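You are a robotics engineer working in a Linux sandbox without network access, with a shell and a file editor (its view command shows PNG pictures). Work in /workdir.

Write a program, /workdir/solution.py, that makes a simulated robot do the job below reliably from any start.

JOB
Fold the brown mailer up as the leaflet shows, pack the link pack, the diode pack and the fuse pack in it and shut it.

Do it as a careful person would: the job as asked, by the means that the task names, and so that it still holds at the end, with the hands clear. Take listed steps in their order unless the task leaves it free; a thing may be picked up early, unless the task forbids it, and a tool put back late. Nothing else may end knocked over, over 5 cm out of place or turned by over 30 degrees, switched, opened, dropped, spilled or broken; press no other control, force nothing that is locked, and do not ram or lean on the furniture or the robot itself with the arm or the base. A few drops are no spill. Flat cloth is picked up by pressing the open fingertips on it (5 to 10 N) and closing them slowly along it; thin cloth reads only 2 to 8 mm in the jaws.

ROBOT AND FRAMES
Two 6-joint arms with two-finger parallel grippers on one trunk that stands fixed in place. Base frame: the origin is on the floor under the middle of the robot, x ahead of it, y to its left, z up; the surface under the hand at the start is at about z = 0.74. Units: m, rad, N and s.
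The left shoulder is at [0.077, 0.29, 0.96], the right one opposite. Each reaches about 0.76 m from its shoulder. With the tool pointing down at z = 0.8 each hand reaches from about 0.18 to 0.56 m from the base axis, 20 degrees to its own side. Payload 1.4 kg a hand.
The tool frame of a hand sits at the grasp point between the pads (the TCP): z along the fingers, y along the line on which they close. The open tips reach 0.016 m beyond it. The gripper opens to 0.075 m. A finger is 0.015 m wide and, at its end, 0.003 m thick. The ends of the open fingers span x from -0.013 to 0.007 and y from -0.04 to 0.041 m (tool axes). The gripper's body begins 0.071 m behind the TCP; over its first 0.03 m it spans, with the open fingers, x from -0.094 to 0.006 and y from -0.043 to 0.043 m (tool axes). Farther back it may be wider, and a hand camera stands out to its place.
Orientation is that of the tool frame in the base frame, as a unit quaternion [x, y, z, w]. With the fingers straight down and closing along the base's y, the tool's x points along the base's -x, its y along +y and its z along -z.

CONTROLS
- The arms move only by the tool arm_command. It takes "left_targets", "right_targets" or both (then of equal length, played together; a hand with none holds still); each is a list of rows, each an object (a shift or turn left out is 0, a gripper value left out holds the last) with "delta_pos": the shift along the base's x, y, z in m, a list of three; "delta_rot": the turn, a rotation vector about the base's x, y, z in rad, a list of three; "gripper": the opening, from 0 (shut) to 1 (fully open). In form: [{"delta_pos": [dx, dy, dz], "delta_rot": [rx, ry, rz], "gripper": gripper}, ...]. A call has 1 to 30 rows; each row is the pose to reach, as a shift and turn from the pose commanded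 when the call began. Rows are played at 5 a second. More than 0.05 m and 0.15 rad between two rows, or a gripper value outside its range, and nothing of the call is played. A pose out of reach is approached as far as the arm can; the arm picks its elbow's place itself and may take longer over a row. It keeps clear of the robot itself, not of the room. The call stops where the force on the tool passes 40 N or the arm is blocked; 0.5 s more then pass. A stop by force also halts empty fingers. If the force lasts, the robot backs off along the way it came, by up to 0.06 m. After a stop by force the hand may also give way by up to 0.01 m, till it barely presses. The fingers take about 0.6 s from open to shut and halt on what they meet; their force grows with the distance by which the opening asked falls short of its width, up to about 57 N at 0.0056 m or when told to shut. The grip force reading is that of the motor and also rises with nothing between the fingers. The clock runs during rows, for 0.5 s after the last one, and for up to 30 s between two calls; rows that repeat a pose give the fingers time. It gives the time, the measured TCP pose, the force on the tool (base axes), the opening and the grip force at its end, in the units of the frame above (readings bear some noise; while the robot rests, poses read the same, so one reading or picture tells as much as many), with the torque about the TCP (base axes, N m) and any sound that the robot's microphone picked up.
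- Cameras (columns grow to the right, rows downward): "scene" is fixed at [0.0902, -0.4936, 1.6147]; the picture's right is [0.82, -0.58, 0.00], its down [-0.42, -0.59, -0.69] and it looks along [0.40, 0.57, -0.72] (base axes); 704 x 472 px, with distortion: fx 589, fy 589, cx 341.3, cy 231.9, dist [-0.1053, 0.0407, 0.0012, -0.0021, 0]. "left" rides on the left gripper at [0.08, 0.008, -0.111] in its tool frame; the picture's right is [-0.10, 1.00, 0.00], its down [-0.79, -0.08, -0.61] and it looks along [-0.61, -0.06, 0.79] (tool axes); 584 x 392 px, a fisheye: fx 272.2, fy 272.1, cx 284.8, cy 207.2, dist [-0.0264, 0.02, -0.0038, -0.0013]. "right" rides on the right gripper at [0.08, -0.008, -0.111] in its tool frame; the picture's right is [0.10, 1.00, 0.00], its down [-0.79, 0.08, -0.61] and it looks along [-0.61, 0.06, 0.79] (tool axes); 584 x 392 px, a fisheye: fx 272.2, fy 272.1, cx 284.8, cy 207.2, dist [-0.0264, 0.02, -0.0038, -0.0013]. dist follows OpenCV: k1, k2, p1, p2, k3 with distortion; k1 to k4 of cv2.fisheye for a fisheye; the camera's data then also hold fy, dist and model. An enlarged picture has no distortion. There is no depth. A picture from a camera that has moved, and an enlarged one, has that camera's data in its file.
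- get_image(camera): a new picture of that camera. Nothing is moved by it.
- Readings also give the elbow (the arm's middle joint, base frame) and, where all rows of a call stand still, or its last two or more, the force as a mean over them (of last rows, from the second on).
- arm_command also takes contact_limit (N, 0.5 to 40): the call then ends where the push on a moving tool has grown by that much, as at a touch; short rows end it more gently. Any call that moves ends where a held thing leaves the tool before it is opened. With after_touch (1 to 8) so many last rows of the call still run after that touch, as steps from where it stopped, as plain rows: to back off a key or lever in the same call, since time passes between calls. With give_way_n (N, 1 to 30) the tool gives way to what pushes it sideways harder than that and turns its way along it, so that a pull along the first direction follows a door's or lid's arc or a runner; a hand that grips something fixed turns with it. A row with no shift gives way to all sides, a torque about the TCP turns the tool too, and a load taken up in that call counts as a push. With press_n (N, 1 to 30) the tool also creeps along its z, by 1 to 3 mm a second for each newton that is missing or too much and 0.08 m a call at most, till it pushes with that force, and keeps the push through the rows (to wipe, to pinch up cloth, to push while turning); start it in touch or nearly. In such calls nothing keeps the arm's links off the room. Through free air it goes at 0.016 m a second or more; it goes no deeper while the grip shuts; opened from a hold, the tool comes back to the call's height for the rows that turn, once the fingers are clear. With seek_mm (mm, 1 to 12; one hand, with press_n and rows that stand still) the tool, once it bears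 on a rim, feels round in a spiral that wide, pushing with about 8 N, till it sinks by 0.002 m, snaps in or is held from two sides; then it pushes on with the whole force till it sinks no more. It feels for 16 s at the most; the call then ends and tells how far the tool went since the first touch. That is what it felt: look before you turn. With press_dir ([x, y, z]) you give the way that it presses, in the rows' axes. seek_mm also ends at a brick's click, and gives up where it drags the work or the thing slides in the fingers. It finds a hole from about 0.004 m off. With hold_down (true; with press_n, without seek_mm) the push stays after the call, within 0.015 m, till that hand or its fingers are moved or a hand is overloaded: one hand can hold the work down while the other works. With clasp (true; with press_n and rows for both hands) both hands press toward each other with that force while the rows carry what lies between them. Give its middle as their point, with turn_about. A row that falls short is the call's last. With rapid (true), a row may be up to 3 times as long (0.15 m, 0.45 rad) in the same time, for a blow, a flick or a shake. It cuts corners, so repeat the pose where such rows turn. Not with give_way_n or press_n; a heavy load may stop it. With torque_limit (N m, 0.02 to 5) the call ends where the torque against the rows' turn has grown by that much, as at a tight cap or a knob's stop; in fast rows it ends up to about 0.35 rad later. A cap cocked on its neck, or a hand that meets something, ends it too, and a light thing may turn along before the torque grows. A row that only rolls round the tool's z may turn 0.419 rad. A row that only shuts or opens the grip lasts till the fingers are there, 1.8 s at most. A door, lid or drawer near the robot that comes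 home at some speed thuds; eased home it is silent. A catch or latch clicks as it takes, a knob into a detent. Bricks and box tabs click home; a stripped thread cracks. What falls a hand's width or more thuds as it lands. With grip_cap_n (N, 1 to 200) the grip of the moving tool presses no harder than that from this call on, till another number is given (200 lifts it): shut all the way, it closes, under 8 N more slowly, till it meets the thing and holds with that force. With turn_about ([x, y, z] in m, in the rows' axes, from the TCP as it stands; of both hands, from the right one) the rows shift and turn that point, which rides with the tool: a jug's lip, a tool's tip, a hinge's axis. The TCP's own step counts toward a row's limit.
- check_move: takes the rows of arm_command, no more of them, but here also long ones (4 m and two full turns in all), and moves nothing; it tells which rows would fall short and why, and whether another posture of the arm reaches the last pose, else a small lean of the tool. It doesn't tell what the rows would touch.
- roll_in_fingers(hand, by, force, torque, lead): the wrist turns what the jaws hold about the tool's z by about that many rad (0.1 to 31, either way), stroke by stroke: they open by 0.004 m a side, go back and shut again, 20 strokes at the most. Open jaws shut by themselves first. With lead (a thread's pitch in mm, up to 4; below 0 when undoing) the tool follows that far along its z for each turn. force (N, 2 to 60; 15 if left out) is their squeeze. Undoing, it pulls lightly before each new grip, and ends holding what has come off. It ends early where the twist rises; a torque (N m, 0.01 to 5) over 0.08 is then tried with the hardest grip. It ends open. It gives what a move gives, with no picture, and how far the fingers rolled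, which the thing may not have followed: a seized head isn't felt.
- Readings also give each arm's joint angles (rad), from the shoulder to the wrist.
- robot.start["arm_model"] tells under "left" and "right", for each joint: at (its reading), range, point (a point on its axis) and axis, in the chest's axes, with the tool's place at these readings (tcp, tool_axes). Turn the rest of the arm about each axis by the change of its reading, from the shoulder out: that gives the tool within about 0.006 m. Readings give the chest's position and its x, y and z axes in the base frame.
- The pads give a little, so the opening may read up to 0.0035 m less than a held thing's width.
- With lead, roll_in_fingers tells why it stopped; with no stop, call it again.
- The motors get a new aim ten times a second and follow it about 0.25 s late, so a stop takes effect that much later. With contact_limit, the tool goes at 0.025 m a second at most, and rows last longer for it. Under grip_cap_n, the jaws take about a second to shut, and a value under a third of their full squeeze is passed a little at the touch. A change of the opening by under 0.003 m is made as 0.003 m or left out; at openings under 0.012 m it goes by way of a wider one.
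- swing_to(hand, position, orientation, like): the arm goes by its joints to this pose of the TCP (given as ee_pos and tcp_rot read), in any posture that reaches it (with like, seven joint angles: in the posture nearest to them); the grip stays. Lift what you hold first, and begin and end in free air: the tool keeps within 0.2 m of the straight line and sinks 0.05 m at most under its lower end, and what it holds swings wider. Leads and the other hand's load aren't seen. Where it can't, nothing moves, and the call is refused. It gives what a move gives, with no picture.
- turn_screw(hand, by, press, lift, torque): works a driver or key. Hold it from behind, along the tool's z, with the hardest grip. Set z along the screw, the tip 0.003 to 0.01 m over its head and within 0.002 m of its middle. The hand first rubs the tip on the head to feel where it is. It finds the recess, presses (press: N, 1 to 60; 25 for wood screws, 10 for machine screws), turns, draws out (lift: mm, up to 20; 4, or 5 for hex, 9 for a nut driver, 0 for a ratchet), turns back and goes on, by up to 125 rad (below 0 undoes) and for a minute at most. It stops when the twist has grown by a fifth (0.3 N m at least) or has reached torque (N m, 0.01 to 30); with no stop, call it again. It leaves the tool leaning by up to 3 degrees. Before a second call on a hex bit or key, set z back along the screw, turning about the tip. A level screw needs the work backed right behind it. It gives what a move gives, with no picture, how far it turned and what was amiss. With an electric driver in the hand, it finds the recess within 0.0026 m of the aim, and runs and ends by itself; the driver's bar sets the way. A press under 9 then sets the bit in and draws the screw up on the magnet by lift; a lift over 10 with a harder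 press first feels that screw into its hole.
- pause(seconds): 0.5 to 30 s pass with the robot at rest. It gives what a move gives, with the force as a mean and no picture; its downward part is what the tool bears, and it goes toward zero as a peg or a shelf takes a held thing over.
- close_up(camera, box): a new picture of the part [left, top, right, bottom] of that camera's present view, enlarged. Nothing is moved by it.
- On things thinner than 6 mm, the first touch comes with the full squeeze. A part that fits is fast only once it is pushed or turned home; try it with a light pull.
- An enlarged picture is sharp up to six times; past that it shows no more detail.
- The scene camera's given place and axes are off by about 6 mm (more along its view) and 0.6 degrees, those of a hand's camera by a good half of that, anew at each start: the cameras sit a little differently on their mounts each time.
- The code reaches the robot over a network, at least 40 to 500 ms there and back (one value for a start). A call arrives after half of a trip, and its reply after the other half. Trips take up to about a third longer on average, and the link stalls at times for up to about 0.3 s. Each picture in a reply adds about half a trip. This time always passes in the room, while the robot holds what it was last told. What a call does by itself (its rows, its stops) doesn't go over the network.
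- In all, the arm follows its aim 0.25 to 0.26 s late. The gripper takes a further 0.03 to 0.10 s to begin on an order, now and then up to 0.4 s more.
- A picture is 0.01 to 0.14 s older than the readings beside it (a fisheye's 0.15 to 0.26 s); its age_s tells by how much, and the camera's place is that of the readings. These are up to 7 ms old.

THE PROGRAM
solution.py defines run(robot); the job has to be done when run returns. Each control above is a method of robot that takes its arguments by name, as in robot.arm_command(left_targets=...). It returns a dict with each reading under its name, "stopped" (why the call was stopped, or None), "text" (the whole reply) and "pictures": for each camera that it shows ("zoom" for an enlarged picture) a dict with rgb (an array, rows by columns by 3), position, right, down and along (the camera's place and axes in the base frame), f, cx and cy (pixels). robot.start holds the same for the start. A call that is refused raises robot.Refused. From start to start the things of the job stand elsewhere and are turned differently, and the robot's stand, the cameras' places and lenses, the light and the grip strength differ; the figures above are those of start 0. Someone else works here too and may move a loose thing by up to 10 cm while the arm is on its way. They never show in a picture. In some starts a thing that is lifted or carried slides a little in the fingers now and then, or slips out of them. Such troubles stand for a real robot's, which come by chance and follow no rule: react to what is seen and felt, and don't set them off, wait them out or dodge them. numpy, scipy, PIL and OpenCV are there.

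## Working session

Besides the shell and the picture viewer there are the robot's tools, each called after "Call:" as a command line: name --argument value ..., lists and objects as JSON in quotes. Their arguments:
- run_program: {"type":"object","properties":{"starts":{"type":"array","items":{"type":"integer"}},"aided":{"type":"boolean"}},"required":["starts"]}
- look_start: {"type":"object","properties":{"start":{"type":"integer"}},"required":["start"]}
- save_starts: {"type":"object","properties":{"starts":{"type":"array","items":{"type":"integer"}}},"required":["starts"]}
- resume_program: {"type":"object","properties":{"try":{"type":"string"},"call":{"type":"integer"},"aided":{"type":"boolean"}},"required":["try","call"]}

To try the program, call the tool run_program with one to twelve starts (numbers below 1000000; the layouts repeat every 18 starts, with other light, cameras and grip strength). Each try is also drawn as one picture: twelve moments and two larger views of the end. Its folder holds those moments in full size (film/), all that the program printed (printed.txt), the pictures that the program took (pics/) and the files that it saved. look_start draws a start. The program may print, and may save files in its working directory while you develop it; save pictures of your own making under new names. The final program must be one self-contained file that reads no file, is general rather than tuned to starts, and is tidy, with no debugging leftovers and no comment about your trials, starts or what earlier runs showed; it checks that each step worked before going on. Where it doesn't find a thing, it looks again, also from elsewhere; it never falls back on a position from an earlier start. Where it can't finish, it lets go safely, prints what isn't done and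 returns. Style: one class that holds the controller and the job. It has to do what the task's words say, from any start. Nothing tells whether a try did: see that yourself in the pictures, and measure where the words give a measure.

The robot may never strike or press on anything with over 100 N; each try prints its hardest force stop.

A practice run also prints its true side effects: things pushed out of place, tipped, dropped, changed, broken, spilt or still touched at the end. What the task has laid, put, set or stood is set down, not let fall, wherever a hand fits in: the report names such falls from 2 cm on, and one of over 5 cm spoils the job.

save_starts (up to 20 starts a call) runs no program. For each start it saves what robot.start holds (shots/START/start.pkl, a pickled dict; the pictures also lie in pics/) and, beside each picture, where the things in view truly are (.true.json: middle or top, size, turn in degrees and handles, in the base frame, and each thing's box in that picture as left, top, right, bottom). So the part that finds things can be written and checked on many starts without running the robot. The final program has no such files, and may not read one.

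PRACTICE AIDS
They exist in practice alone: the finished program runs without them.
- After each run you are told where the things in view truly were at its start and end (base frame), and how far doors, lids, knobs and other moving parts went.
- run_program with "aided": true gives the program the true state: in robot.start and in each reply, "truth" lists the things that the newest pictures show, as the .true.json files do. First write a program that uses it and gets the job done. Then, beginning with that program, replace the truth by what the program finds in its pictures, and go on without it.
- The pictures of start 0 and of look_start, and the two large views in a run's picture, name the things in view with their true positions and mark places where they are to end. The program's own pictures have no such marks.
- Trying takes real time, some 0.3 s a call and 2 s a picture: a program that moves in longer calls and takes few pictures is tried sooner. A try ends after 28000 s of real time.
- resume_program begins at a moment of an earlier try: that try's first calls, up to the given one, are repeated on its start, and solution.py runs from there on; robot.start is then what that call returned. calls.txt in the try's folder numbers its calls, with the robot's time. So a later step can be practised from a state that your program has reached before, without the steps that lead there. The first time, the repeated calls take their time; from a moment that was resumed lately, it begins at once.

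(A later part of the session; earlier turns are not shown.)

```bash
cd /workdir; cat src/c_poses.py src/d_control.py src/e_seeing.py src/f_packs.py
```

```text
# Fingertip place, yaw and leans of the hands for the first pictures, about the work site.
SURVEY = [(-.085, .16, .16, 5, 30, -5), (-.005, .175, .09, 60, 40, 10), (.035, .175, .07, 90, -15, 10),
          (-.035, .075, .1, 20, -25, -30), (.045, .165, .09, -100, -10, -40), (.035, .135, .08, -100, 35, -25),
          (-.045, .15, .13, -20, 15, -10)]
REST = upright([-.05, .21, .14], -20, 25, -10)
SEARCH = [upright([-.035, .03, .13], -80, 3, -10), upright([.03, .24, .13], 10, 10, 0), upright([.13, .22, .13], 0, 30, 0),
          upright([-.08, .2, .13], -30, -15, -10)]
SLACK = np.zeros(6)

# Where the fingers come down to the table: at the side flaps' ends, and to fork up the right wing.
FLAP_ROOM = rectangle(-.04, .04, -.268, .268)
FORK_ROOM = rectangle(.14, .26, -.245, 0)
ELBOW_ROOM = rectangle(-.08, .16, 0, .37)
TRAY_X = .39
SLOTS = {'link pack': -.051, 'diode pack': .001, 'fuse pack': .054}


def creeping(T):
    """The last few millimetres down to a pose, in rows short enough for a gentle touch."""
    return [shifted(T, z=z) for z in (.012, .007, .003, 0)]


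def front_push(angle):
    """Key that pushes the front wall, which stands at this angle: first under its edge, then on its face."""
    F, lean, at = panel('front', front=angle), np.interp(angle, [65, 110], [20, 0]), finger_tip(-1, .045)
    if angle < 90 - lean:
        T = backed(upright(apply(F, [-.1215, .062, 0]), -90, lean, -32, at), -np.interp(angle, [17, 30], [.012, .016]))
    else:
        T = upright(apply(F, [-.1065, .055, 0]), -90, lean, -32, at)
    return T, .045, F[:3, 2] * (1.4 + .021 * angle) + turn(Y, 70) @ Z * 1.5 * (angle < 60)


def front_grip(tilt=0.):
    """Grip on the upright front wall, lifted so that the blank slopes by this angle."""
    return pose([-.0565, 0, .345 * np.sin(tilt * DEG)], turn(Y, .7 * tilt)) @ upright([0, .06, .046], -90, 0, -30)


def wing_grip(back, wing, x, y, heading):
    return face_grip(panel('wing', back=back, wing=wing), x, y, -heading)


def wing_fork():
    """The open fingers round the edge of a wing that the lifted blank holds off the table."""
    T = face_grip(panel('wing', back=8, lid=-13, wing=32), .178, .112, -80)
    x, y, _ = apply(T, TIP)
    return shifted(T, .176 - x, .114 - y, .006 - apply(T, finger_points(.06))[:, 2].min())


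def back_ear_push(angle):
    """Pose that touches the back ear at this angle, and the ear's axes."""
    F = panel('back ear', back=87, back_ear=angle)
    turned = (np.interp(angle, [0, 45, 100, 140], values)
              for values in ((20, 32, 42, 45), (2, 21, 32, 39), (-43, -42, -40, -38)))
    return against(upright(apply(F, [.0705, .138, 0]), *turned), F, 'left back ear'), F[:3, :3]


def front_ear_grip(angle, effort=1.):
    F = panel('front ear', front=86, front_ear=angle)
    return face_grip(F, -.096, .131, 14), 0, effort * F[:3, 2] * (.4 + .007 * angle)


def side_flap(outer, heading):
    """Frame of the inner wall, for the outer wall's angle and the inner wall's own heading; x and lean of the hand."""
    F = panel('inner', outer=outer, top=.2 * (heading - outer - 20), inner=.8 * (heading - outer) + 4)
    return F, np.interp(heading, [30, 150], [.004, .021]), np.interp(heading, [30, 80, 180], [12, 30, 44])


def flap_edge_push(outer, heading, lean_in, depth):
    F, x, lean = side_flap(outer, heading)
    return astride(apply(F, [x, .2375, 0]), lean, -lean_in, [-.004, -.003 - .154 * depth, .016 - depth])


def flap_face_push(outer, heading, out, lean_in, gap, force):
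    F, x, lean = side_flap(outer, heading)
    T = astride(apply(F, [x, .175 + out, 0]), lean, -lean_in, finger_tip(-1, gap))
    return against(T, F, 'left inner', gap, (-1,)), gap, force * F[:3, 2] - .5 * Y


def flap_pinch(heading, out, lean_in):
    """Key with one finger on the upright outer wall and the other on the inner wall, which it rolls in."""
    top = np.interp(heading, [180, 232, 255, 270], [12, 14, 44, 60])
    F = panel('inner', outer=90, top=top, inner=heading - 90 - top)
    point = apply(F, [.021, .175 + out, 0])
    gap = (.1047 - point[1]) / np.cos(lean_in * DEG)
    force = F[:3, 2] * np.clip((heading - 110) / 40, 0, 2.5) - 3.5 * min(1, (heading - 170) / 50) * Y
    return astride(point, 44, -lean_in, finger_tip(-1, gap)), gap, force


def palm_press(height, gap, force):
    """Key astride the side wall, whose top the gripper's body presses down."""
    T = astride([.021, .1, height], 44, 0)
    return T, gap, np.r_[-force * Z, np.cross(T[:3, :3] @ [.005, 0, -.087], -force * Z)]


def tuck_push(angle):
    F = panel('tuck', back=88, tuck=angle)
    turned = (np.interp(angle, [0, 45, 90, 130], values)
              for values in ((60, 50, 40, 30), (-8, 5, 20, 32), (-52, -45, -35, -28)))
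    return against(upright(apply(F, [.2745, .035, 0]), *turned), F, 'tuck'), F[:3, :3]


def wing_push(angle, lid_give):
    give, *turned = (np.interp(angle, [0, 45, 90, 125, 160], values) for values in
                     ((0, 1, .7, 0, 0), (70, 45, 40, 35, 32), (-7, 10, 22, 40, 54), (-38, -48, -50, -48, -46)))
    F = panel('wing', back=88, lid=lid_give * give, wing=angle)
    return against(upright(apply(F, [.174, .136, 0]), *turned), F, 'left wing'), F[:3, :3]


def tuck_pinch(lid, tuck, out, lean_x, lean_in, force, gap=None):
    """Key with the front fingertip on the tuck flap and, unless the gap is given, the back one on the lid."""
    point, F = apply(panel('tuck', back=88, lid=lid, tuck=tuck), [.2305 + out, .02, 0]), panel('lid', back=88, lid=lid)
    closing = upright(point, -90, lean_x, -lean_in)[:3, 1]
    side = np.sign(closing[0])
    gap = gap or np.clip((F[:3, 3] - point) @ F[:3, 2] / (side * closing @ F[:3, 2]), .014, JAWS)
    return upright(point, -90, lean_x, -lean_in, finger_tip(-side, gap)), gap, -force * Z


def lid_press(lid, lean_x, force, back, gap):
    """Key with the back fingertip on the lid, this far behind its front edge."""
    point = apply(panel('lid', back=88, lid=lid), [.2305 - back, .02, 0])
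    side = np.sign(upright(point, -90, lean_x, -18)[0, 1])
    return upright(point, -90, lean_x, -18, finger_tip(side, gap + CARD)), gap, -force * Z


class Job:
    """The controller of both arms and the job's steps. A step that fails raises RuntimeError."""

    def __init__(self, robot):
        self.robot, self.reading = robot, robot.start
        self.state = np.zeros(UNKNOWNS)
        self.frame = self.site = on_table(.375, .045, 0)
        self.packs, self.obstacles, self.walls, self.holder = {}, None, None, None
        self.mount = {hand: invert(self.read_pose(hand)) @ read_camera(robot.start['pictures'][hand]) for hand in HANDS}
        self.carrying = False
        self.heading = {hand: np.zeros(6) for hand in HANDS}
        self.forget_aims()

    # ------------------------------------------------------------------ controller

    def forget_aims(self):
        """Takes the arms to be aimed at where they are, as after a stop."""
        self.command = {hand: self.read_pose(hand) for hand in HANDS}
        self.servo_aim = {hand: self.read_joints(hand) for hand in HANDS}
        self.aim = {hand: self.true_joints(hand) for hand in HANDS}
        self.wrench = {hand: np.zeros(6) for hand in HANDS}

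    def read_pose(self, hand):
        return pose(self.reading[f'{hand}_ee_pos'], Rotation.from_quat(self.reading[f'{hand}_tcp_rot']).as_matrix())

    def read_joints(self, hand):
        return np.delete(self.reading[f'{hand}_joint angles'], 2)

    def gap(self, hand):
        return self.reading[f'{hand}_grip_width']

    def offsets(self, hand):
        return self.state[ARM[hand]][:6]

    def true_joints(self, hand, joints=None):
        """The joint readings, corrected for their offsets, sag and backlash."""
        joints = self.read_joints(hand) if joints is None else joints
        slack = BACKLASH * np.tanh((self.servo_aim[hand] - joints) / .004)
        return joints + self.offsets(hand) + sag(*forward(hand, joints)) - slack

    def for_arm(self, hand, T):
        """A base-frame pose as this arm, which stands a little off, has to be told it."""
        return invert(stand_of(hand, self.state[ARM[hand]])) @ T

    def local(self, hand, joints):
        """The tool pose at these joint angles, in the present frame as that hand sees it."""
        return sided(hand, invert(self.for_arm(hand, self.frame)) @ forward(hand, joints)[0])

    def aimed(self, hand):
        return self.local(hand, self.aim[hand])

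    def tip(self, hand, at=TIP):
        return apply(self.local(hand, self.true_joints(hand)), at)

    def own_axes(self, hand):
        """Turns a vector from the hand's view of the present frame into the base frame."""
        return self.frame[:3, :3] * [1, SIGN[hand], 1]

    def needed_force(self, hand):
        """The push that would bring the fingertips to where they are aimed."""
        T, points, axes = forward(hand, self.aim[hand])
        levers = np.cross(axes, apply(T, TIP) - points) @ self.own_axes(hand)
        lag = apply(self.aimed(hand), TIP) - self.tip(hand)
        return self.wrench[hand][:3] @ self.own_axes(hand) + np.linalg.solve(levers.T @ (levers / SERVO[:, None]), lag)

    def servo_pose(self, hand, joints, wrench):
        """The pose to command so that the soft arm comes to these joint angles while it pushes with this wrench."""
        T, points, axes = forward(hand, joints)
        self.heading[hand] = np.clip(self.heading[hand] + (joints - self.aim[hand]) / .002, -1, 1)
        torque = np.cross(axes, apply(T, TIP) - points) @ wrench[:3] + axes @ wrench[3:]
        lead = (FRICTION + BACKLASH) * self.heading[hand] - BIAS + torque / SERVO - sag(T, points, axes)
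        self.aim[hand], self.wrench[hand] = joints, wrench
        self.servo_aim[hand] = np.clip(joints - self.offsets(hand) + lead, LOWEST + .01, HIGHEST - .01)
        return forward(hand, self.servo_aim[hand])[0]

    def waypoint(self, hand, key):
        """Base-frame pose, joint angles, jaw opening and wrench of a key; see move."""
        T, gap, push = (*key, None, None)[:3] if isinstance(key, tuple) else (key, None, None)
        T = self.for_arm(hand, self.frame @ sided(hand, T))
        joints, margin = inverse(hand, T)
        if margin <= 0:
            raise RuntimeError(f'the {hand} hand cannot reach that far')
        if push is None:
            return T, joints, gap, None
        force, torque = np.r_[push, 0, 0, 0][:6].reshape(2, 3) @ self.own_axes(hand).T
        return T, joints, gap, np.r_[force, SIGN[hand] * torque]

    def move(self, keys, step=.012, angle=.08, hold=0, by_joints=False, **options):
        """Moves each hand in `keys` through its list of keys; both lists are played together.

        A key is a pose, or a tuple of pose, jaw opening and push (a force at the tips, perhaps with a torque); what
        is left out stays as it was. step and angle (rad) bound each row, and hold repeats the last row.
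        """
        paths = {hand: [self.waypoint(hand, key) for key in (path if isinstance(path, list) else [path])]
                 for hand, path in keys.items()}
        rows = []
        for goals in zip(*paths.values()):
            legs, count = {}, 1
            for hand, (T, joints, gap, wrench) in zip(paths, goals):
                here, before = forward(hand, self.aim[hand])[0], self.wrench[hand]
                change = np.zeros(6) if wrench is None else wrench - before
                count = max(count, steps_between(here, T, step, angle), np.linalg.norm(change[:3]) / 4)
                legs[hand] = (here @ pose(TIP), T @ pose(TIP), self.aim[hand], joints, before, change, gap)
            for share in np.linspace(0, 1, int(np.ceil(count - 1e-6)) + 1)[1:]:
                rows.append({})
                for hand, (A, B, first, last, before, change, gap) in legs.items():
                    joints, margin = inverse(hand, blend(A, B, share) @ pose(-TIP))
                    if by_joints or margin < 0:
                        joints = first + share * (last - first)
                    rows[-1][hand] = (self.servo_pose(hand, joints, before + share * change), gap)
        self.play(rows + rows[-1:] * hold, options)

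    def reachable(self, hand, T):
        """Whether a base-frame pose is in easy reach, with the wrist clear of walls, cards and the robot's deck."""
        joints, margin = inverse(hand, self.for_arm(hand, T))
        body = np.vstack([apply(T, [[.09, 0, -.12], [-.06, 0, -.08]]), forward(hand, joints)[1][3:]])
        return (margin > .05 and joints[2] < 2.7 and not on_grid(self.walls, body).any()
                and (np.maximum(body[:, 0] - .2, body[:, 2] - .905) > 0).all())

    def travel(self, keys, **options):
        """A quick move through free air."""
        self.move(keys, step=.04, angle=.13, by_joints=True, **options)

    def play(self, rows, options):
        """Sends rows of commanded poses and jaw openings, in as many calls as they need."""
        interruptions = 0
        while rows:
            last, sent, done = dict(self.command), [], 0
            while done < len(rows) and len(sent) < 30:
                size = max(steps_between(last[hand], T, .049, .149) for hand, (T, _) in rows[done].items())
                share = 1 / max(1, np.ceil(size))
                last.update({hand: blend(last[hand], T, share) for hand, (T, _) in rows[done].items()})
                sent.append((done, {hand: self.row(hand, last[hand], gap) for hand, (_, gap) in rows[done].items()}))
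                done += int(share == 1)
            targets = {f'{hand}_targets': [row[hand] for _, row in sent] for hand in rows[0]}
            self.reading = self.robot.arm_command(**targets, **options)
            stop = self.reading['stopped'] or next((key for key in self.reading if 'out of reach' in key), None)
            if not stop:
                self.command, rows = last, rows[done:]
                continue
            interruptions += 1
            if 'left the tool' not in stop or self.carrying or interruptions > 4:
                self.forget_aims()
                raise RuntimeError(stop)
            # Card that slides off a fingertip ends the call and slackens both arms: take up the aims again.
            self.command = {hand: self.read_pose(hand) for hand in HANDS}
            for hand in set(HANDS) - set(rows[0]):
                self.play([{hand: (last[hand], None)}], {})
            row = re.search(r'row (\d+)', stop)
            rows = rows[sent[min(int(row[1]), len(sent)) - 1 if row else -1][0]:]

    def row(self, hand, T, gap):
        start = self.command[hand]
        row = dict(delta_pos=(T[:3, 3] - start[:3, 3]).tolist(),
                   delta_rot=to_vector(T[:3, :3] @ start[:3, :3].T).tolist())
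        return row if gap is None else dict(row, gripper=min(1., float(gap) / JAWS))

    def wait(self, seconds):
        self.reading = self.robot.pause(seconds=seconds)

    # ------------------------------------------------------------------ seeing

    def view(self, hand):
        """A new picture of a hand's camera, with what is needed to place it."""
        picture = self.robot.get_image(camera=hand)['pictures'][hand]
        joints = inverse(hand, read_camera(picture) @ invert(self.mount[hand]))[0]
        return dict(prepare(picture), hand=hand, mount=self.mount[hand],
                    joints=self.true_joints(hand, joints) - self.offsets(hand))

    def mailer(self):
        return on_table(*self.state[PLACE])

    def bend(self, crease):
        return self.state[BENDS][CREASES.index(crease)]

    def survey(self):
        """Finds the flat blank, calibrates both arms on it from several sides, and maps the table."""
        spread = np.r_[.03, .03, 6, np.full(len(CREASES), .5), ARM_SPREAD, ARM_SPREAD]
        for _ in range(3):
            views = []
            for x, y, z, *turned in SURVEY:
                self.travel({hand: (upright([x, y, z], *turned), 0) for hand in HANDS}, hold=2)
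                views += [self.view(hand) for hand in HANDS]
            start = np.zeros(UNKNOWNS)
            start[PLACE] = find_blank(views, start)
            state, _, agree, in_sight = fit(views, start, spread, REACHES)
            if (agree.sum(1) >= .6 * in_sight.sum(1)).all():
                break
        else:
            raise RuntimeError('the flat blank was not found')
        self.state, self.frame = state, on_table(*state[PLACE])
        for hand in HANDS:
            self.aim[hand] = self.aim[hand] + self.offsets(hand)
        self.packs = {name: find_pack(views, state, name) for name in PACKS}
        obstacles = find_obstacles(views, state, [pack for pack in self.packs.values() if pack])
        self.obstacles = obstacles.astype(np.float32)
        self.walls = grown(cv2.erode(self.obstacles * (GRID[..., 0] > .25), np.ones((11, 11))), .06)

    def rest(self, *hands):
        """Brings hands to where they are out of the way and see the mailer."""
        self.frame = self.site
        self.travel({hand: (REST, 0, SLACK) for hand in hands}, hold=2)
        self.frame = self.mailer()

    def look(self, *hands, expected=()):
        self.rest(*hands)
        self.locate([self.view(hand) for hand in hands], dict(expected))

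    def locate(self, views, expected):
        """Finds the mailer and its creases' angles anew; expected gives those that a step has changed."""
        start = self.state.copy()
        spread = np.r_[.015, .015, 4, np.full(len(CREASES), 3), np.full(UNKNOWNS - BENDS.stop, 1e-5)]
        for crease, angle in expected.items():
            start[BENDS][CREASES.index(crease)], spread[BENDS][CREASES.index(crease)] = angle, 10
        self.state = fit(views, start, spread, REACHES)[0]
        self.frame = self.mailer()

    # ------------------------------------------------------------------ the table and the packs

    def drag(self, hands, keys, shift, force):
        """Presses fingertips on a flat thing and draws each of them over the table by its shift."""
        ends = {hand: shifted(keys[hand], *shift[hand]) for hand in hands}
        pulls = {hand: .4 * force * unit(shift[hand]) - force * Z for hand in hands}
        self.move({hand: [(shifted(T, z=.008), 0), shifted(T, z=.004), (T, 0, -2 * Z), (T, 0, -force * Z)]
                   for hand, T in keys.items()}, step=.015)
        self.move({hand: [(keys[hand], 0, pulls[hand]), T, (T, 0, -force * Z), (T, 0, SLACK), shifted(T, z=.06)]
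                   for hand, T in ends.items()}, step=.008)

    def pack_cells(self, *names):
        packs = [self.packs[name] for name in names if self.packs[name]]
        return drawn([placed([footprint(size)], *place)[0] for *place, size in packs])

    def work_room(self, x, y):
        """The cells that the blank and the fingers need for folding at this place."""
        return drawn(placed([*BLANK, FLAP_ROOM, FORK_ROOM], x, y, 0) + placed([FLAP_ROOM], TRAY_X, y, 0))

    def choose_site(self):
        """Picks the place for folding: in easy reach of both arms and clear of other things."""
        obstacles, packs = self.obstacles * (GRID[..., 0] > .25), self.pack_cells(*PACKS)

        def cost(place):
            room = grown(self.work_room(*place), .004)
            crowded = (obstacles * np.maximum(room, drawn(placed([ELBOW_ROOM], *place, 0)))).sum()
            return crowded + .05 * (packs * room).sum() + 200 * np.linalg.norm(np.subtract(place, (.375, .055)))

        places = [(x, y) for x in np.arange(.33, .381, .005) for y in np.arange(0, .121, .005)]
        self.site = on_table(*min(places, key=cost), 0)

    def clear_site(self):
        """Slides the packs out of the blank's way and the fingers'."""
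        self.choose_site()
        way = [place_of(blend(self.mailer(), self.site, share)) for share in np.linspace(0, 1, 8)]
        room = np.maximum(self.work_room(*self.site[:2, 3]), drawn([o for place in way for o in placed(BLANK, *place)]))
        for _ in range(5):
            crowding = {name: (self.pack_cells(name) * room).sum() for name in PACKS}
            plans = [(*self.plan_slide(name, room), name) for name in PACKS if crowding[name] > 3]
            plans = [plan for plan in plans if plan[1] is not None]
            if not plans:
                return
            _, way, name = min(plans, key=lambda plan: plan[0])
            self.slide(name, *way)

    def grasp(self, pack):
        """A hand and base-frame pose that can take a pack by its long sides, or None."""
        x, y, yaw, size = pack
        for hand in sorted(HANDS, key=lambda hand: -SIGN[hand] * (y - self.site[1, 3])):
            poses = [on_table(x, y, yaw + flip) @ upright([.003, 0, size[2] - .01], 0, 33) for flip in (0, 180)]
            poses = [T for T in poses if self.reachable(hand, T) and self.reachable(hand, shifted(T, z=.07))]
            if poses:
                return hand, max(poses, key=lambda T: inverse(hand, T)[1])
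        return None

    def plan_slide(self, name, room):
        """Cost and way (hand, fingertip pose, shift) of the best slide of a pack off these cells and into reach."""
        x, y, yaw, size = self.packs[name]
        hand = LEFT if y > self.site[1, 3] else RIGHT
        mailer = BLANK if self.bend('back') < 45 else [footprint((.15, .24))]
        others = self.pack_cells(*set(PACKS) - {name}) + drawn(placed(mailer, *self.state[PLACE]))
        shape = stamp(placed([footprint(size, .005)], 0, 0, yaw))
        bumps = covered(self.obstacles + .3 * others, shape)
        shifts = square_grid(.2, .008).reshape(-1, 2)
        paths = on_grid(bumps, np.linspace(0, 1, 25)[:, None, None] * shifts + [x, y])
        costs = (paths.max(0) + paths[-1] + .5 * on_grid(covered(room, shape), shifts + [x, y])
                 + 60 * np.linalg.norm(shifts, axis=1))
        heading = np.arctan2(y - SHOULDER[hand][1], x - SHOULDER[hand][0]) / DEG
        presses = [on_table(x, y, heading) @ upright([0, 0, size[2]], 0, lean) for lean in (10, 20, 0, 30, 38, -10, 45)]
        presses = [T for T in presses if self.reachable(hand, T) and self.reachable(hand, shifted(T, z=.07))]
        unreached = 5 if room.any() else 100
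        best = (np.inf, None)
        for cost, shift in sorted(zip(costs, map(tuple, shifts))):
            if cost >= best[0]:
                break
            nearer = np.add(shift, .015 * unit(np.array(shift)))
            press = next((T for T in presses if self.reachable(hand, shifted(T, *shift))), None)
            if press is not None:
                cost += unreached * any(self.grasp((x + dx, y + dy, yaw, size)) is None for dx, dy in (shift, nearer))
                best = min(best, (cost, (hand, press, shift) if any(shift) else None), key=lambda plan: plan[0])
        return best

    def hover(self, hand, name, T, gap):
        """Goes over a pose at a pack and looks again; gives the pose as it now is, or None if the pack has gone."""
        self.frame, before = pose([0, 0, TABLE]), self.packs[name]
        T = invert(self.frame) @ T
        high = max(.07, min(.14, self.tip(hand)[2] - T[2, 3]))
        self.travel({hand: [(sided(hand, shifted(T, z=z)), gap) for z in (high, .07)]}, hold=2)
        self.packs[name] = now = find_pack([self.view(hand)], self.state, name)
        if now is None or np.hypot(*np.subtract(now[:2], before[:2])) > .025:
            return None
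        turned = (now[2] - before[2] + 90) % 180 - 90
        T = pose([*now[:2], 0], turn(Z, turned)) @ pose([-before[0], -before[1], 0]) @ T
        return sided(hand, T) if abs(turned) < 20 else None

    def slide(self, name, hand, press, shift):
        """Draws a pack over the table with the shut fingertips on its top."""
        T = self.hover(hand, name, press, 0)
        if T is not None:
            self.drag([hand], {hand: T}, {hand: np.array([shift[0], SIGN[hand] * shift[1], 0])}, 4)
            self.packs[name] = find_pack([self.view(hand)], self.state, name)
        self.rest(hand)

    def search(self, name):
        """Looks for a pack from one place after another."""
        for T in SEARCH:
            for hand in sorted(HANDS, key=lambda hand: -SIGN[hand] * SLOTS[name]):
                self.frame = self.site
                self.travel({hand: (T, 0)}, hold=2)
                self.packs[name] = find_pack([self.view(hand)], self.state, name)
                self.rest(hand)
                if self.packs[name]:
                    return
        raise RuntimeError(f'the {name} was not found')

    def is_packed(self, name):
        x, y, _ = apply(invert(self.mailer()), [*self.packs[name][:2], TABLE])
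        return abs(x) < .04 and abs(y) < .085

    def pack(self, name):
        """Puts one pack in the tray and sees that it lies there."""
        for _ in range(8):
            if not self.packs[name]:
                self.search(name)
            if self.is_packed(name):
                return
            grasp = self.grasp(self.packs[name])
            if grasp is None:
                way = self.plan_slide(name, np.zeros(GRID.shape[:2]))[1]
                if way is None:
                    break
                self.slide(name, *way)
                continue
            hand = grasp[0]
            T = self.hover(hand, name, grasp[1], JAWS)
            try:
                if T is not None:
                    self.carry(hand, name, T)
            except RuntimeError:
                self.carrying = False
                self.withdraw(hand)
                self.packs[name] = find_pack([self.view(hand)], self.state, name)
            self.look(hand)
        raise RuntimeError(f'the {name} could not be packed')

    def carry(self, hand, name, T):
        _, width, height = self.packs[name][3]
        self.move({hand: [shifted(T, z=.03), shifted(T, z=.012), shifted(T, z=.005), T]}, step=.02)
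        self.move({hand: (T, 0)}, hold=4, grip_cap_n=22)
        if abs(self.gap(hand) - width) > .006:
            raise RuntimeError('the grip missed the pack')
        self.carrying = True
        self.move({hand: shifted(T, z=.04)}, step=.02)
        self.frame, y = self.mailer(), SIGN[hand] * SLOTS[name]
        T, lean = self.aimed(hand), 190 * y
        end = astride([.007, y, height - .0045 + .0004 * abs(lean)], 33, lean)
        self.travel({hand: [shifted(T, z=.04), shifted(end, -.05, .2 - y, .095), shifted(end, -.03, -.3 * y, .095)]})
        self.move({hand: [shifted(end, -.008, -.25 * y, .075), shifted(end, 0, -.15 * y, .025), shifted(end, z=.008),
                          end]}, step=.02, hold=1)
        self.carrying = False
        self.move({hand: (end, width + .008)}, hold=2)
        self.move({hand: [shifted(end, z=.02), shifted(end, -.008, -.25 * y, .07), shifted(end, -.035, -.3 * y, .11)]},
                  step=.025)
        self.travel({hand: (SEARCH[0], JAWS)}, hold=2)
        self.packs[name] = find_pack([self.view(hand)], self.state, name)
```

```bash
cd /workdir; cat src/g_fold.py; cat dev/dry3.py; cat /tmp/sw.py
```

```text
    # ------------------------------------------------------------------ folding

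    def grip(self, hand, T):
        """Shuts the jaws on a panel's faces."""
        self.move({hand: (T, 0)}, hold=3, grip_cap_n=200)
        if self.gap(hand) < .0007:
            raise RuntimeError('the grip missed the card')

    def pin(self, hand, T, force, gap=0.):
        """Holds the floor down with the fingertips."""
        self.move({hand: [(shifted(T, z=.03), gap), shifted(T, z=.008), shifted(T, z=.004), (T, gap, -2 * Z),
                          (T, gap, -force * Z)]}, step=.02, grip_cap_n=20)

    def unpin(self, hand):
        T = self.aimed(hand)
        self.move({hand: [(T, None, SLACK), shifted(T, z=.085)]}, step=.03, angle=.13)

    def withdraw(self, hand):
        """Lets go and backs a hand out along its fingers and up."""
        T = self.aimed(hand)
        T = self.local(hand, self.true_joints(hand))
        gap = min(JAWS, max(.025, self.gap(hand) + .012))
        self.move({hand: [(T, gap, SLACK)] * 4 + [backed(T, .03), shifted(backed(T, .04), z=.06)]}, step=.015, hold=2)

    def off_site(self, site):
        """How far the mailer's flap ends lie from where they would be at this site."""
        ends = [[0, .2, 0], [0, -.2, 0]]
        return np.linalg.norm(apply(self.mailer(), ends) - apply(site, ends), axis=1).max()

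    def bring(self):
        """Draws the blank to the work site with the fingertips of both hands."""
        for _ in range(5):
            if self.off_site(self.site) < .012:
                return
            start, self.frame = self.mailer(), pose([0, 0, TABLE])
            x = .088 if min(start[0, 3], self.site[0, 3]) < .36 else 0
            points = {hand: [apply(invert(self.frame) @ T, [x, k * .135, CARD]) * [1, k, 1] for T in (start, self.site)]
                      for hand, k in SIGN.items()}
            keys = {hand: upright(first, 0, 10, -10) for hand, (first, _) in points.items()}
            self.travel({hand: (shifted(T, z=.07), 0) for hand, T in keys.items()}, hold=2)
            self.locate([self.view(hand) for hand in HANDS], {})
            if self.off_site(start) < .008:
                self.frame = pose([0, 0, TABLE])
                self.drag(HANDS, keys, {hand: last - first for hand, (first, last) in points.items()}, 6)
                self.state[PLACE] = place_of(self.site)
                self.look(*HANDS)
        raise RuntimeError('the blank would not slide into reach')

    def pinch_up(self, hand, toe, outward, width, turned, roll):
        """Sets one fingertip down behind a crease, takes the panel's edge with the other and rolls the panel up."""
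        toe, side = np.array(toe), -np.sign(upright(toe, *turned)[:3, 1] @ outward)
        edge = toe @ outward + width

        def rolled(angle, gap=JAWS):
            R = turn(np.cross(outward, Z), angle)
            return pose(toe - R @ toe, R) @ upright(toe, *turned, finger_tip(side, gap + .002))

        self.travel({hand: (shifted(rolled(4), z=.04), JAWS)})
        self.move({hand: shifted(rolled(4), z=.008)})
        self.move({hand: [(rolled(4), JAWS, -2 * Z)] * 2 + [(rolled(4), JAWS, -14 * Z)]}, step=.004)
        toe[:2] = self.tip(hand, finger_tip(side, JAWS + .002))[:2]
        width = edge - toe @ outward
        gap = min(JAWS, width + .009)
        self.move({hand: [(rolled(4, gap), gap)] * 2 + [(rolled(-2.5, gap), gap, -22 * Z)]}, hold=1, grip_cap_n=20)
        self.move({hand: (rolled(-2.5, width), 0)}, hold=4, grip_cap_n=10)
        self.move({hand: [rolled(angle, self.gap(hand)) for angle in np.linspace(0, roll, 5)]}, hold=3)
        self.move({hand: [(rolled(roll), JAWS, -10 * Z)] * 3 + [(rolled(30), JAWS, SLACK), shifted(rolled(24), z=.006),
                                                               shifted(rolled(24), z=.045)]}, step=.02)

    def lift_flap(self, hand):
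        self.pinch_up(hand, [-.008, .171, CARD], Y, .0665, (0, 10, 0), 48)
        self.look(hand, expected={f'{hand} inner': 20})

    def lift_front(self):
        self.pinch_up(RIGHT, [-.052, .06, CARD], -X, .069, (-90, 0, -20), 44)
        self.look(RIGHT, expected={'front': 17})

    def raise_front(self):
        """Bends the front wall far over, so that it springs back to upright."""
        start = shifted(front_push(17)[0], -.014)
        holder = upright([.04, .045, CARD], -90, 0, -36)
        self.travel({RIGHT: (shifted(start, z=.06), .045), LEFT: (shifted(holder, z=.06), .0225)})
        self.pin(LEFT, holder, 25, .0225)
        self.move({RIGHT: creeping(start)}, step=.02)
        self.move({RIGHT: [front_push(angle) for angle in (17, 30, 45, 60, 75, 90, 105, 120)]}, step=.007)
        for last, angle in ((120, 137), (137, 151), (151, 151)):
            force = turn(Y, angle - last) @ self.needed_force(RIGHT) + turn(Y, angle) @ Z * .08 * (angle - last)
            self.move({RIGHT: (front_push(angle)[0], .045, force * min(1, 13 / np.linalg.norm(force)))}, .006, hold=1)
        self.wait(10)
        easing = [(*front_push(angle)[:2], share * front_push(angle)[2])
                  for angle, share in ((135, .6), (120, .4), (100, .1), (75, 0))]
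        self.move({RIGHT: easing + [shifted(backed(easing[-1][0], .04), z=.01)]}, step=.015)
        self.unpin(LEFT)
        self.look(*HANDS, expected={'front': 88, 'left front ear': -14, 'right front ear': -14})

    def raise_back(self):
        """Lifts the blank by its front wall, takes the right wing and stands the back wall and lid up by it."""
        fork, holder = wing_fork(), upright([-.008, 0, CARD], -90, 10, -16)
        self.travel({RIGHT: (shifted(fork, 0, .06, .06), .06), LEFT: (shifted(front_grip(), z=.05), .045)})
        self.move({LEFT: front_grip()}, step=.025)
        self.grip(LEFT, front_grip())
        self.move({LEFT: [front_grip(5), front_grip(17)],
                   RIGHT: [shifted(fork, 0, .06, .03), shifted(fork, 0, .055, .005)]}, step=.015, hold=1)
        self.move({RIGHT: fork}, step=.015)
        raised = [wing_grip(12, 27, .178, .11, 86), wing_grip(27, 22, .178, .11, 100)]
        self.move({LEFT: [front_grip(8.5), front_grip()], RIGHT: raised}, step=.015, hold=1)
        self.grip(RIGHT, raised[-1])
        self.move({LEFT: [(front_grip(), .0225)] * 3 + [shifted(front_grip(), z=.045), (shifted(holder, z=.085), 0)]},
                  step=.025, hold=2)
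        self.locate([self.view(LEFT)], {'back': 20, 'lid': 8, 'right wing': 24})
        self.pin(LEFT, holder, 16)
        tip = self.tip(RIGHT)
        at = (.0565 + np.hypot(tip[0] - .0565, tip[2]), .092 + (tip[1] - .092) / np.cos(22 * DEG), 100)
        keys = [(wing_grip(back, wing, *at), 0, turn(Y, -back) @ [-.5, 0, .7 + .012 * back])
                for back, wing in ((40, 20), (60, 15), (80, 8))]
        self.move({RIGHT: keys + [(wing_grip(82, 7, *at), 0, [-2, 0, -12])]}, hold=1)
        self.unpin(LEFT)
        self.travel({LEFT: upright([-.04, .2, .12], -60, 10, -25)})
        self.holder = (RIGHT, wing_grip(87, 4, *at), np.array([-2.5, 0, -18]))
        self.steady()
        self.look(LEFT, expected={'back': 86, 'lid': 2, 'right wing': 4})
        self.steady()

    def steady(self):
        """Has the holding hand press the mailer on the table, where the mailer now is."""
        hand, T, push = self.holder
        self.move({hand: (T, 0, push)}, hold=1)

    def shift_tray(self):
        """Moves the mailer, by its front wall and its lid, to where its sides can be reached."""
        site = on_table(TRAY_X, self.site[1, 3], 0)
        if self.off_site(site) < .014:
            return
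        shift, (_, T, _) = invert(self.mailer()) @ site, self.holder
        self.travel({LEFT: (shifted(front_grip(), z=.05), .045)})
        self.move({LEFT: front_grip()}, step=.025)
        self.grip(LEFT, front_grip())
        self.move({LEFT: [front_grip(), shift @ front_grip()],
                   RIGHT: [(T, 0, [-1, 0, -2]), sided(RIGHT, shift) @ T]}, step=.008, hold=1)
        self.state[PLACE] = place_of(site)
        self.frame = self.site = site
        self.steady()
        self.move({LEFT: [(front_grip(), .0225)] * 3 + [shifted(front_grip(), z=.06)]}, step=.025)
        self.look(LEFT)
        self.steady()

    def fold_back_ear(self, hand):
        def key(angle, effort=1.):
            T, axes = back_ear_push(angle)
            return T, 0, effort * axes[:, 2] * (.4 + .016 * angle)

        start = key(-24)[0]
        self.travel({hand: (shifted(start, -.01, .045, .05), 0)})
        self.move({hand: [shifted(start, 0, .03, .02), start]}, step=.025)
        self.move({hand: [key(angle) for angle in np.linspace(-10, 135, 10)]}, step=.01, angle=.12, hold=15)
        self.move({hand: [key(120, .4), key(95, 0), key(70, 0), shifted(key(70)[0], 0, .05, .06)]}, step=.02, angle=.14)
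        self.look(hand, expected={f'{hand} back ear': 77})

    def fold_front_ear(self, hand):
        T = front_ear_grip(32)[0]
        start = shifted(T, *apply(front_ear_grip(-8)[0], TIP) - apply(T, TIP))
        self.travel({hand: (shifted(start, z=.06), .041)})
        self.move({hand: start}, step=.02)
        self.move({hand: [(start, .015), (blend(start, T, .5), 0), T]}, hold=2, grip_cap_n=200)
        self.move({hand: [front_ear_grip(angle) for angle in np.linspace(40, 150, 7)]}, angle=.13, hold=20)
        end = front_ear_grip(88, 0)
        self.move({hand: [front_ear_grip(120, .4), end] + [(end[0], .019)] * 2 + [shifted(end[0], z=.045)]},
                  step=.02, angle=.14)
        self.look(hand, expected={f'{hand} front ear': 85})

    def take_hold(self, hand, T, push):
        """Grips the mailer at a pose, presses it down and has the other hand let go."""
        self.grip(hand, T)
        before, self.holder = self.holder, (hand, T, np.array(push))
        keys = {hand: (T, 0, push)}
        if before:
            keys[before[0]] = (self.aimed(before[0]), 0, SLACK)
        self.move(keys)
        if before:
            self.release(*before[:2])
            self.look(before[0])
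            self.steady()

    def release(self, hand, held):
        """Opens a holding hand and takes it off the lid or the front wall."""
        T, on_lid = self.aimed(hand), apply(held, TIP)[0] > 0
        self.move({hand: [(T, 0, SLACK)] + [(T, .035)] * 3 + [shifted(T, 0, .055 * on_lid, .08)]}, step=.025)

    def take_lid(self, hand):
        T = wing_grip(87, 0, .162, .083, 122)
        self.travel({hand: [(shifted(T, -.04, .06, .09), .045), shifted(T, 0, .055, .08)]})
        self.move({hand: [backed(T, .02), T]}, step=.025)
        self.take_hold(hand, T, [-2.5, 0, -18])

    def roll_side(self, hand):
        """Raises a side wall by its flap and rolls the flap over the ears."""
        start = shifted(flap_edge_push(0, 21, 22, .016), y=.011)
        self.travel({hand: (shifted(start, 0, -.005, .05), 0)})
        self.move({hand: [shifted(start, z=.015), start]}, step=.015)
        keys = [(flap_edge_push(*at), 0, [0, -1.4, .7]) for at in ((0, 22, 23, .016), (8, 38, 25, .018), (22, 58, 28, .02))]
        keys += [flap_face_push(*at) for at in ((40, 82, .044, 32, 0, 1.1), (58, 106, .042, 34, .02, 1.2))]
        self.move({hand: keys}, step=.01)
        self.move({hand: [flap_face_push(76, 130, .042, 30, .06, 1.2), flap_face_push(88, 152, .043, 26, JAWS, 1.3)]}, .01)
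        self.move({hand: flap_pinch(175, .036, 26)}, step=.006, hold=2, grip_cap_n=12)
        self.move({hand: flap_pinch(192, .036, 24)}, step=.004)
        self.lock_side(hand)

    def lock_side(self, hand):
        """Pinches the inner wall against the outer one and presses them down till the tabs click."""
        self.move({hand: [flap_pinch(208, .036, 22), flap_pinch(220, .037, 19), flap_pinch(232, .038, 15)]},
                  step=.004, grip_cap_n=12)
        T, _, force = flap_pinch(255, .041, 4)
        self.move({hand: (T, .0165, force)}, step=.006)
        clicked = False
        for squeeze in (12, 14, 16):
            self.move({hand: palm_press(.026, 0, 0)}, hold=4, grip_cap_n=squeeze)
            if self.gap(hand) > .022:
                raise RuntimeError('the inner wall caught on an ear')
            for force in (10, 16, 21):
                self.move({hand: palm_press(.011, 0, force)}, step=.006, hold=2)
                clicked = 'click' in self.reading['text']
                if clicked:
                    break
            if clicked:
                break
        self.move({hand: palm_press(.008, .018, 19)}, hold=4)
        T = palm_press(.012, 0, 0)[0]
        self.move({hand: [(T, .026, SLACK), shifted(T, z=.02), shifted(T, z=.085)]}, step=.025, hold=1)
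        self.look(hand, expected={f'{hand} {name}': 90 for name in ('outer', 'top', 'inner', 'front ear', 'back ear')})

    def let_go(self):
        (hand, T, _), self.holder = self.holder, None
        self.release(hand, T)
        self.look(hand)

    def sweep(self, hand, push_at, force_at, stages, seconds, holder_push=None):
        """Pushes a flap through its arc in stages, correcting for how far the fingertips trail at each."""
        lead = np.zeros(3)
        for stage, (first, last) in enumerate(zip(stages, stages[1:]), 2):
            angles = np.linspace(first, last, int((last - first) / 14) + 2)[1:]
            keys = {hand: [(shifted(T, *axes @ lead), 0, axes[:, 2] * force_at(angle))
                           for angle, (T, axes) in zip(angles, map(push_at, angles))]}
            if holder_push:
                other, T, push = self.holder
                keys[other] = [(T, 0, push + holder_push(angle)) for angle in angles]
            self.move(keys, step=.011, angle=.12, hold=int(5 * seconds) * (last == stages[-1]))
            T, axes = push_at(last)
            lead = np.clip(lead + .8 * axes.T @ (apply(T, TIP) - self.tip(hand)), -.015, .015)

    def ease_off(self, hand, push_at, forces, away):
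        """Lets a flap spring back against the fingertips and takes them away."""
        keys = [(push_at(angle)[0], 0, push_at(angle)[1][:, 2] * force) for angle, force in forces]
        self.move({hand: keys + [shifted(keys[-1][0], *away)]}, step=.02, angle=.14)

    def take_lid_high(self, hand):
        T = wing_grip(88, 0, .188, .081, 116)
        self.travel({hand: [(shifted(T, -.08, .09, .04), .045), shifted(T, 0, .085, .04)]})
        self.move({hand: [backed(T, .02), T]}, step=.025)
        self.take_hold(hand, T, [0, 0, -12])

    def take_front(self, hand):
        T = upright([-.0565, .062, .044], -90, 0, -36)
        self.travel({hand: (shifted(T, z=.06), .034)})
        self.move({hand: T}, step=.02)
        self.take_hold(hand, T, [0, 0, -8])

    def fold_tuck(self, hand):
        start = shifted(tuck_push(0)[0], .022)
        self.travel({hand: [(shifted(start, -.05, .12), 0), shifted(start, 0, .09, .01)]})
        self.move({hand: start}, step=.025)
        self.sweep(hand, tuck_push, lambda angle: np.interp(angle, [0, 15, 45, 90, 130], [.6, 1.9, 3, 3.9, 4.6]),
                   (0, 40, 75, 105, 126, 126), 5, lambda angle: np.interp(angle, [0, 20, 60, 120], [0, 2, 2.5, 0]) * X)
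        self.ease_off(hand, tuck_push, ((105, 1.5), (80, 0), (55, 0)), (-.01, .115, 0))
        self.look(hand, expected={'tuck': 78})

    def fold_wing(self, hand):
        def push_at(angle):
            return wing_push(angle, lid_give)

        lid_give = 0 if apply(self.holder[1], TIP)[0] > 0 else 8
        start = shifted(push_at(0)[0], .018)
        self.travel({hand: (shifted(start, 0, .04, .03), 0)})
        self.move({hand: start}, step=.025)
        self.sweep(hand, push_at, lambda angle: .5 + .015 * angle, (0, 70, 125, 155), 3.5)
        self.ease_off(hand, push_at, ((130, .8), (100, 0), (70, 0)), (-.03, .05, .02))
        self.look(hand, expected={f'{hand} wing': 90})

    def shut(self, hand):
        """Pinches the tuck flap to the lid, leads it in behind the front wall and presses the lid down."""
        lead = np.zeros(3)

        def stage(keys, gain=.8, **options):
            self.move({hand: [(shifted(T, *lead), gap, push) for T, gap, push in keys]}, **options)
            lead[:] = np.clip(lead + gain * (apply(keys[-1][0], TIP) - self.tip(hand)), -.015, .015)

        start, gap, _ = tuck_pinch(0, 66, .042, -5, 40, 0, .06)
        self.travel({hand: [(shifted(start, -.05, .04, .03), gap), shifted(start, z=.015)]})
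        stage([tuck_pinch(0, 80, .042, -5, 40, 0, .058), tuck_pinch(3, 97, .04, -5, 39, 1, .054),
               tuck_pinch(6, 110, .038, -5, 38, 1.5, .046)], step=.007, grip_cap_n=14)
        stage([tuck_pinch(9, 118, .037, -5, 37, 1.5), tuck_pinch(13, 122, .036, -5, 36, 2)], step=.006, hold=1)
        stage([tuck_pinch(24, 122, .036, -3, 30, 2), tuck_pinch(36, 122, .036, 5, 24, 2)], step=.009)
        stage([tuck_pinch(46, 122, .036, 15, 20, 1.5), tuck_pinch(56, 121, .036, 24, 18, 1.5)], step=.009)
        stage([tuck_pinch(68, 118, .036, 32, 18, 1.5)], gain=.5, step=.008)
        stage([lid_press(69, 26, 2, .032, .046), lid_press(71, 15, 2.5, .028, .055), lid_press(75, 4, 3, .026, .06)],
              gain=0, step=.006)
        stage([lid_press(83, -4, 4, .025, .06), lid_press(92, -8, 6, .024, .06), lid_press(92, -8, 10, .024, .06)],
              step=.008, hold=2)
        self.wait(12)
        self.unpin(hand)
        self.look(*HANDS, expected={'lid': 90, 'tuck': 90, 'left wing': 90, 'right wing': 90})

    # ------------------------------------------------------------------ the job

    def until_bent(self, crease, angle, step, *arguments):
        """Repeats a step till the crease is seen to stay bent by this angle."""
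        for _ in range(3):
            if self.bend(crease) >= angle:
                return
            step(*arguments)
        if self.bend(crease) < angle:
            raise RuntimeError(f'the {crease} would not stay folded')

    def fold_ears(self, hand):
        self.until_bent(f'{hand} back ear', 60, self.fold_back_ear, hand)
        self.until_bent(f'{hand} front ear', 60, self.fold_front_ear, hand)

    def steps(self):
        return [('find the blank', [self.survey]),
                ('make room', [self.clear_site]),
                ('bring the blank', [self.bring]),
                ('lift the left flap', [self.until_bent, 'left inner', 12, self.lift_flap, LEFT]),
                ('lift the right flap', [self.until_bent, 'right inner', 12, self.lift_flap, RIGHT]),
                ('lift the front', [self.until_bent, 'front', 12, self.lift_front]),
                ('raise the front', [self.until_bent, 'front', 75, self.raise_front]),
                ('raise the back', [self.raise_back]),
                ('shift', [self.shift_tray]),
                ('left ears', [self.fold_ears, LEFT]),
                ('take lid left', [self.take_lid, LEFT]),
                ('right ears', [self.fold_ears, RIGHT]),
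                ('right side', [self.until_bent, 'right top', 60, self.roll_side, RIGHT]),
                ('take lid right', [self.take_lid, RIGHT]),
                ('left ears again', [self.fold_ears, LEFT]),
                ('left side', [self.until_bent, 'left top', 60, self.roll_side, LEFT]),
                ('let go', [self.let_go]),
                *((f'pack the {name}', [self.pack, name]) for name in PACKS),
                ('take lid high', [self.take_lid_high, LEFT]),
                ('tuck', [self.until_bent, 'tuck', 50, self.fold_tuck, RIGHT]),
                ('right wing', [self.until_bent, 'right wing', 60, self.fold_wing, RIGHT]),
                ('take front', [self.take_front, RIGHT]),
                ('left wing', [self.until_bent, 'left wing', 60, self.fold_wing, LEFT]),
                ('let go front', [self.let_go]),
                ('shut', [self.shut, LEFT])]
"""dry3.py LAYOUT [x y [trayx]] : dry run of src/*.py with stubbed vision"""
import glob,pickle
exec(open('/workdir/dev/dry2.py').read().split("\nif __name__")[0])
ns={}; exec(''.join(open(f).read() for f in sorted(glob.glob('/workdir/src/*.py'))),ns); N=type('N',(),{k:staticmethod(v) if callable(v) and not isinstance(v,type) else v for k,v in ns.items() if not k.startswith('__')})
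class Dry(N.Job):
    def __init__(s,f,place=None): s.f=f; s.aims=[]; s.opening={h:1 for h in HANDS}; s.fixed=place; s.rec=[]; s.fakegap=None; N.Job.__init__(s,f)
    def servo_pose(s,h,q,w): s.aims.append((h,q)); s.rec.append((s.f.step,h,q,w)); return N.Job.servo_pose(s,h,q,w)
    def play(s,rows,options):
        A=[]; it=iter(s.aims)
        for row in rows:
            for h,(T,g) in row.items():
                if g is not None: s.opening[h]=min(1,g/.075)
                a=next(it,None)
                if a: A.append((*a,s.opening[h]))
        s.aims=[]; fr=s.frame; s.frame=s.mailer(); quick=len(A)>0 and getattr(s,'intravel',False)
        s.f.look(s,A[::2]+A[1::2][-1:] if len(rows[0])==1 else A,{c:s.bend(c) for c in N.CREASES} if quick else None); s.frame=fr
        N.Job.play(s,rows,options); s.reading['text']='click'
    def travel(s,*a,**k): s.intravel=True; N.Job.travel(s,*a,**k); s.intravel=False
    def gap(s,h): return s.fakegap or (.064 if s.f.step.startswith('lift') else .002)
    def view(s,h): return None
    def locate(s,views,expected):
        for c,a in expected.items(): s.state[N.BENDS][N.CREASES.index(c)]=a[0] if isinstance(a,tuple) else a
        s.frame=s.mailer()
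    def survey(s):
        T={t['name']:t for t in s.f.truth}; m=T['brown mailer']; s.state[N.PLACE]=[*m['centre'][:2],m['yaw']+90]
        for x,y,z,*t in N.SURVEY: N.Job.travel(s,{h:(N.upright([x,y,z],*t),0) for h in HANDS})
        s.true={n:[*T[n]['centre'][:2],T[n]['yaw'],N.PACKS[n][0]] for n in N.PACKS}; s.packs=dict(s.true); ns['find_pack']=lambda v,st,n,*a:s.true[n]
        G=N.GRID; y0=m['centre'][1]; s.obstacles=((G[...,0]<.2)|(G[...,1]>y0+.39)|((G[...,0]>max(.63,m['centre'][0]+.305))&(abs(G[...,1]-y0)<.2))|((G[...,1]<y0-.345)&(G[...,0]>.27)&(G[...,0]<.56)&(G[...,1]>y0-.36))|((G[...,1]<y0-.42)&(G[...,0]>.62))).astype(np.float32)
        s.walls=N.grown(cv2.erode(s.obstacles*(G[...,0]>.25),np.ones((11,11))),.06)
        if s.fixed:
            s.state[N.PLACE]=[*s.fixed[:2],0]; s.frame=s.site=s.mailer(); s.walls*=0
            for n,p in zip(N.PACKS,((.45,-.25),(.4,-.27),(.45,.33))): s.packs[n]=s.true[n]=[*p,0,N.PACKS[n][0]]
    def clear_site(s):
        if not s.fixed: N.Job.clear_site(s); print('  site',s.site[:2,3].round(3))
    def slide(s,name,hand,press,shift):
        print('  slide',name,np.round(s.true[name][:3],2),np.round(shift,3),hand,'lean',round(np.degrees(np.arccos(-press[2,2])))); N.Job.slide(s,name,hand,press,shift)
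        s.packs[name]=s.true[name]=[s.true[name][0]+shift[0],s.true[name][1]+shift[1],*s.true[name][2:]]
    def carry(s,hand,name,T):
        s.fakegap=s.packs[name][3][1]; N.Job.carry(s,hand,name,T); s.fakegap=None; s.packs[name]=s.true[name]=[*ap(s.mailer(),[.007,N.SLOTS[name],0])[:2],0,N.PACKS[name][0]]
    def withdraw(s,h): raise
def dry(n,place=None,quiet=False,only=None):
    f=Fake2(n,quiet); j=Dry(f,place)
    if place and len(place)>2: ns['TRAY_X']=place[2]
    for name,(step,*a) in j.steps():
        f.step=name
        if only and not only(name,j): continue
        try: step(*a)
        except RuntimeError as e: f.say('ERROR '+str(e),0)
    return f,j
if __name__=='__main__':
    f,j=dry(int(sys.argv[1]),[float(a) for a in sys.argv[2:]]); print('t',round(f.t),'calls',f.calls); pickle.dump(j.rec,open('/tmp/rec.pkl','wb'))
exec(open('/workdir/dev/dry3.py').read().split("\nif __name__")[0])
Dry.tip=lambda s,h,at=N.TIP: N.apply(s.aimed(h),at)
for a in sys.argv[1:]:
    p=[float(x) for x in a.split(',')]; f,j=dry(0,p,True,lambda n,j:not n.startswith('pack')); W={}
    for st,k,v in f.warn: W[st,k]=min(W.get((st,k),99),v)
    print(p,'; '.join(f'{st}:{k} {v:.2g}' for (st,k),v in W.items()))
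```

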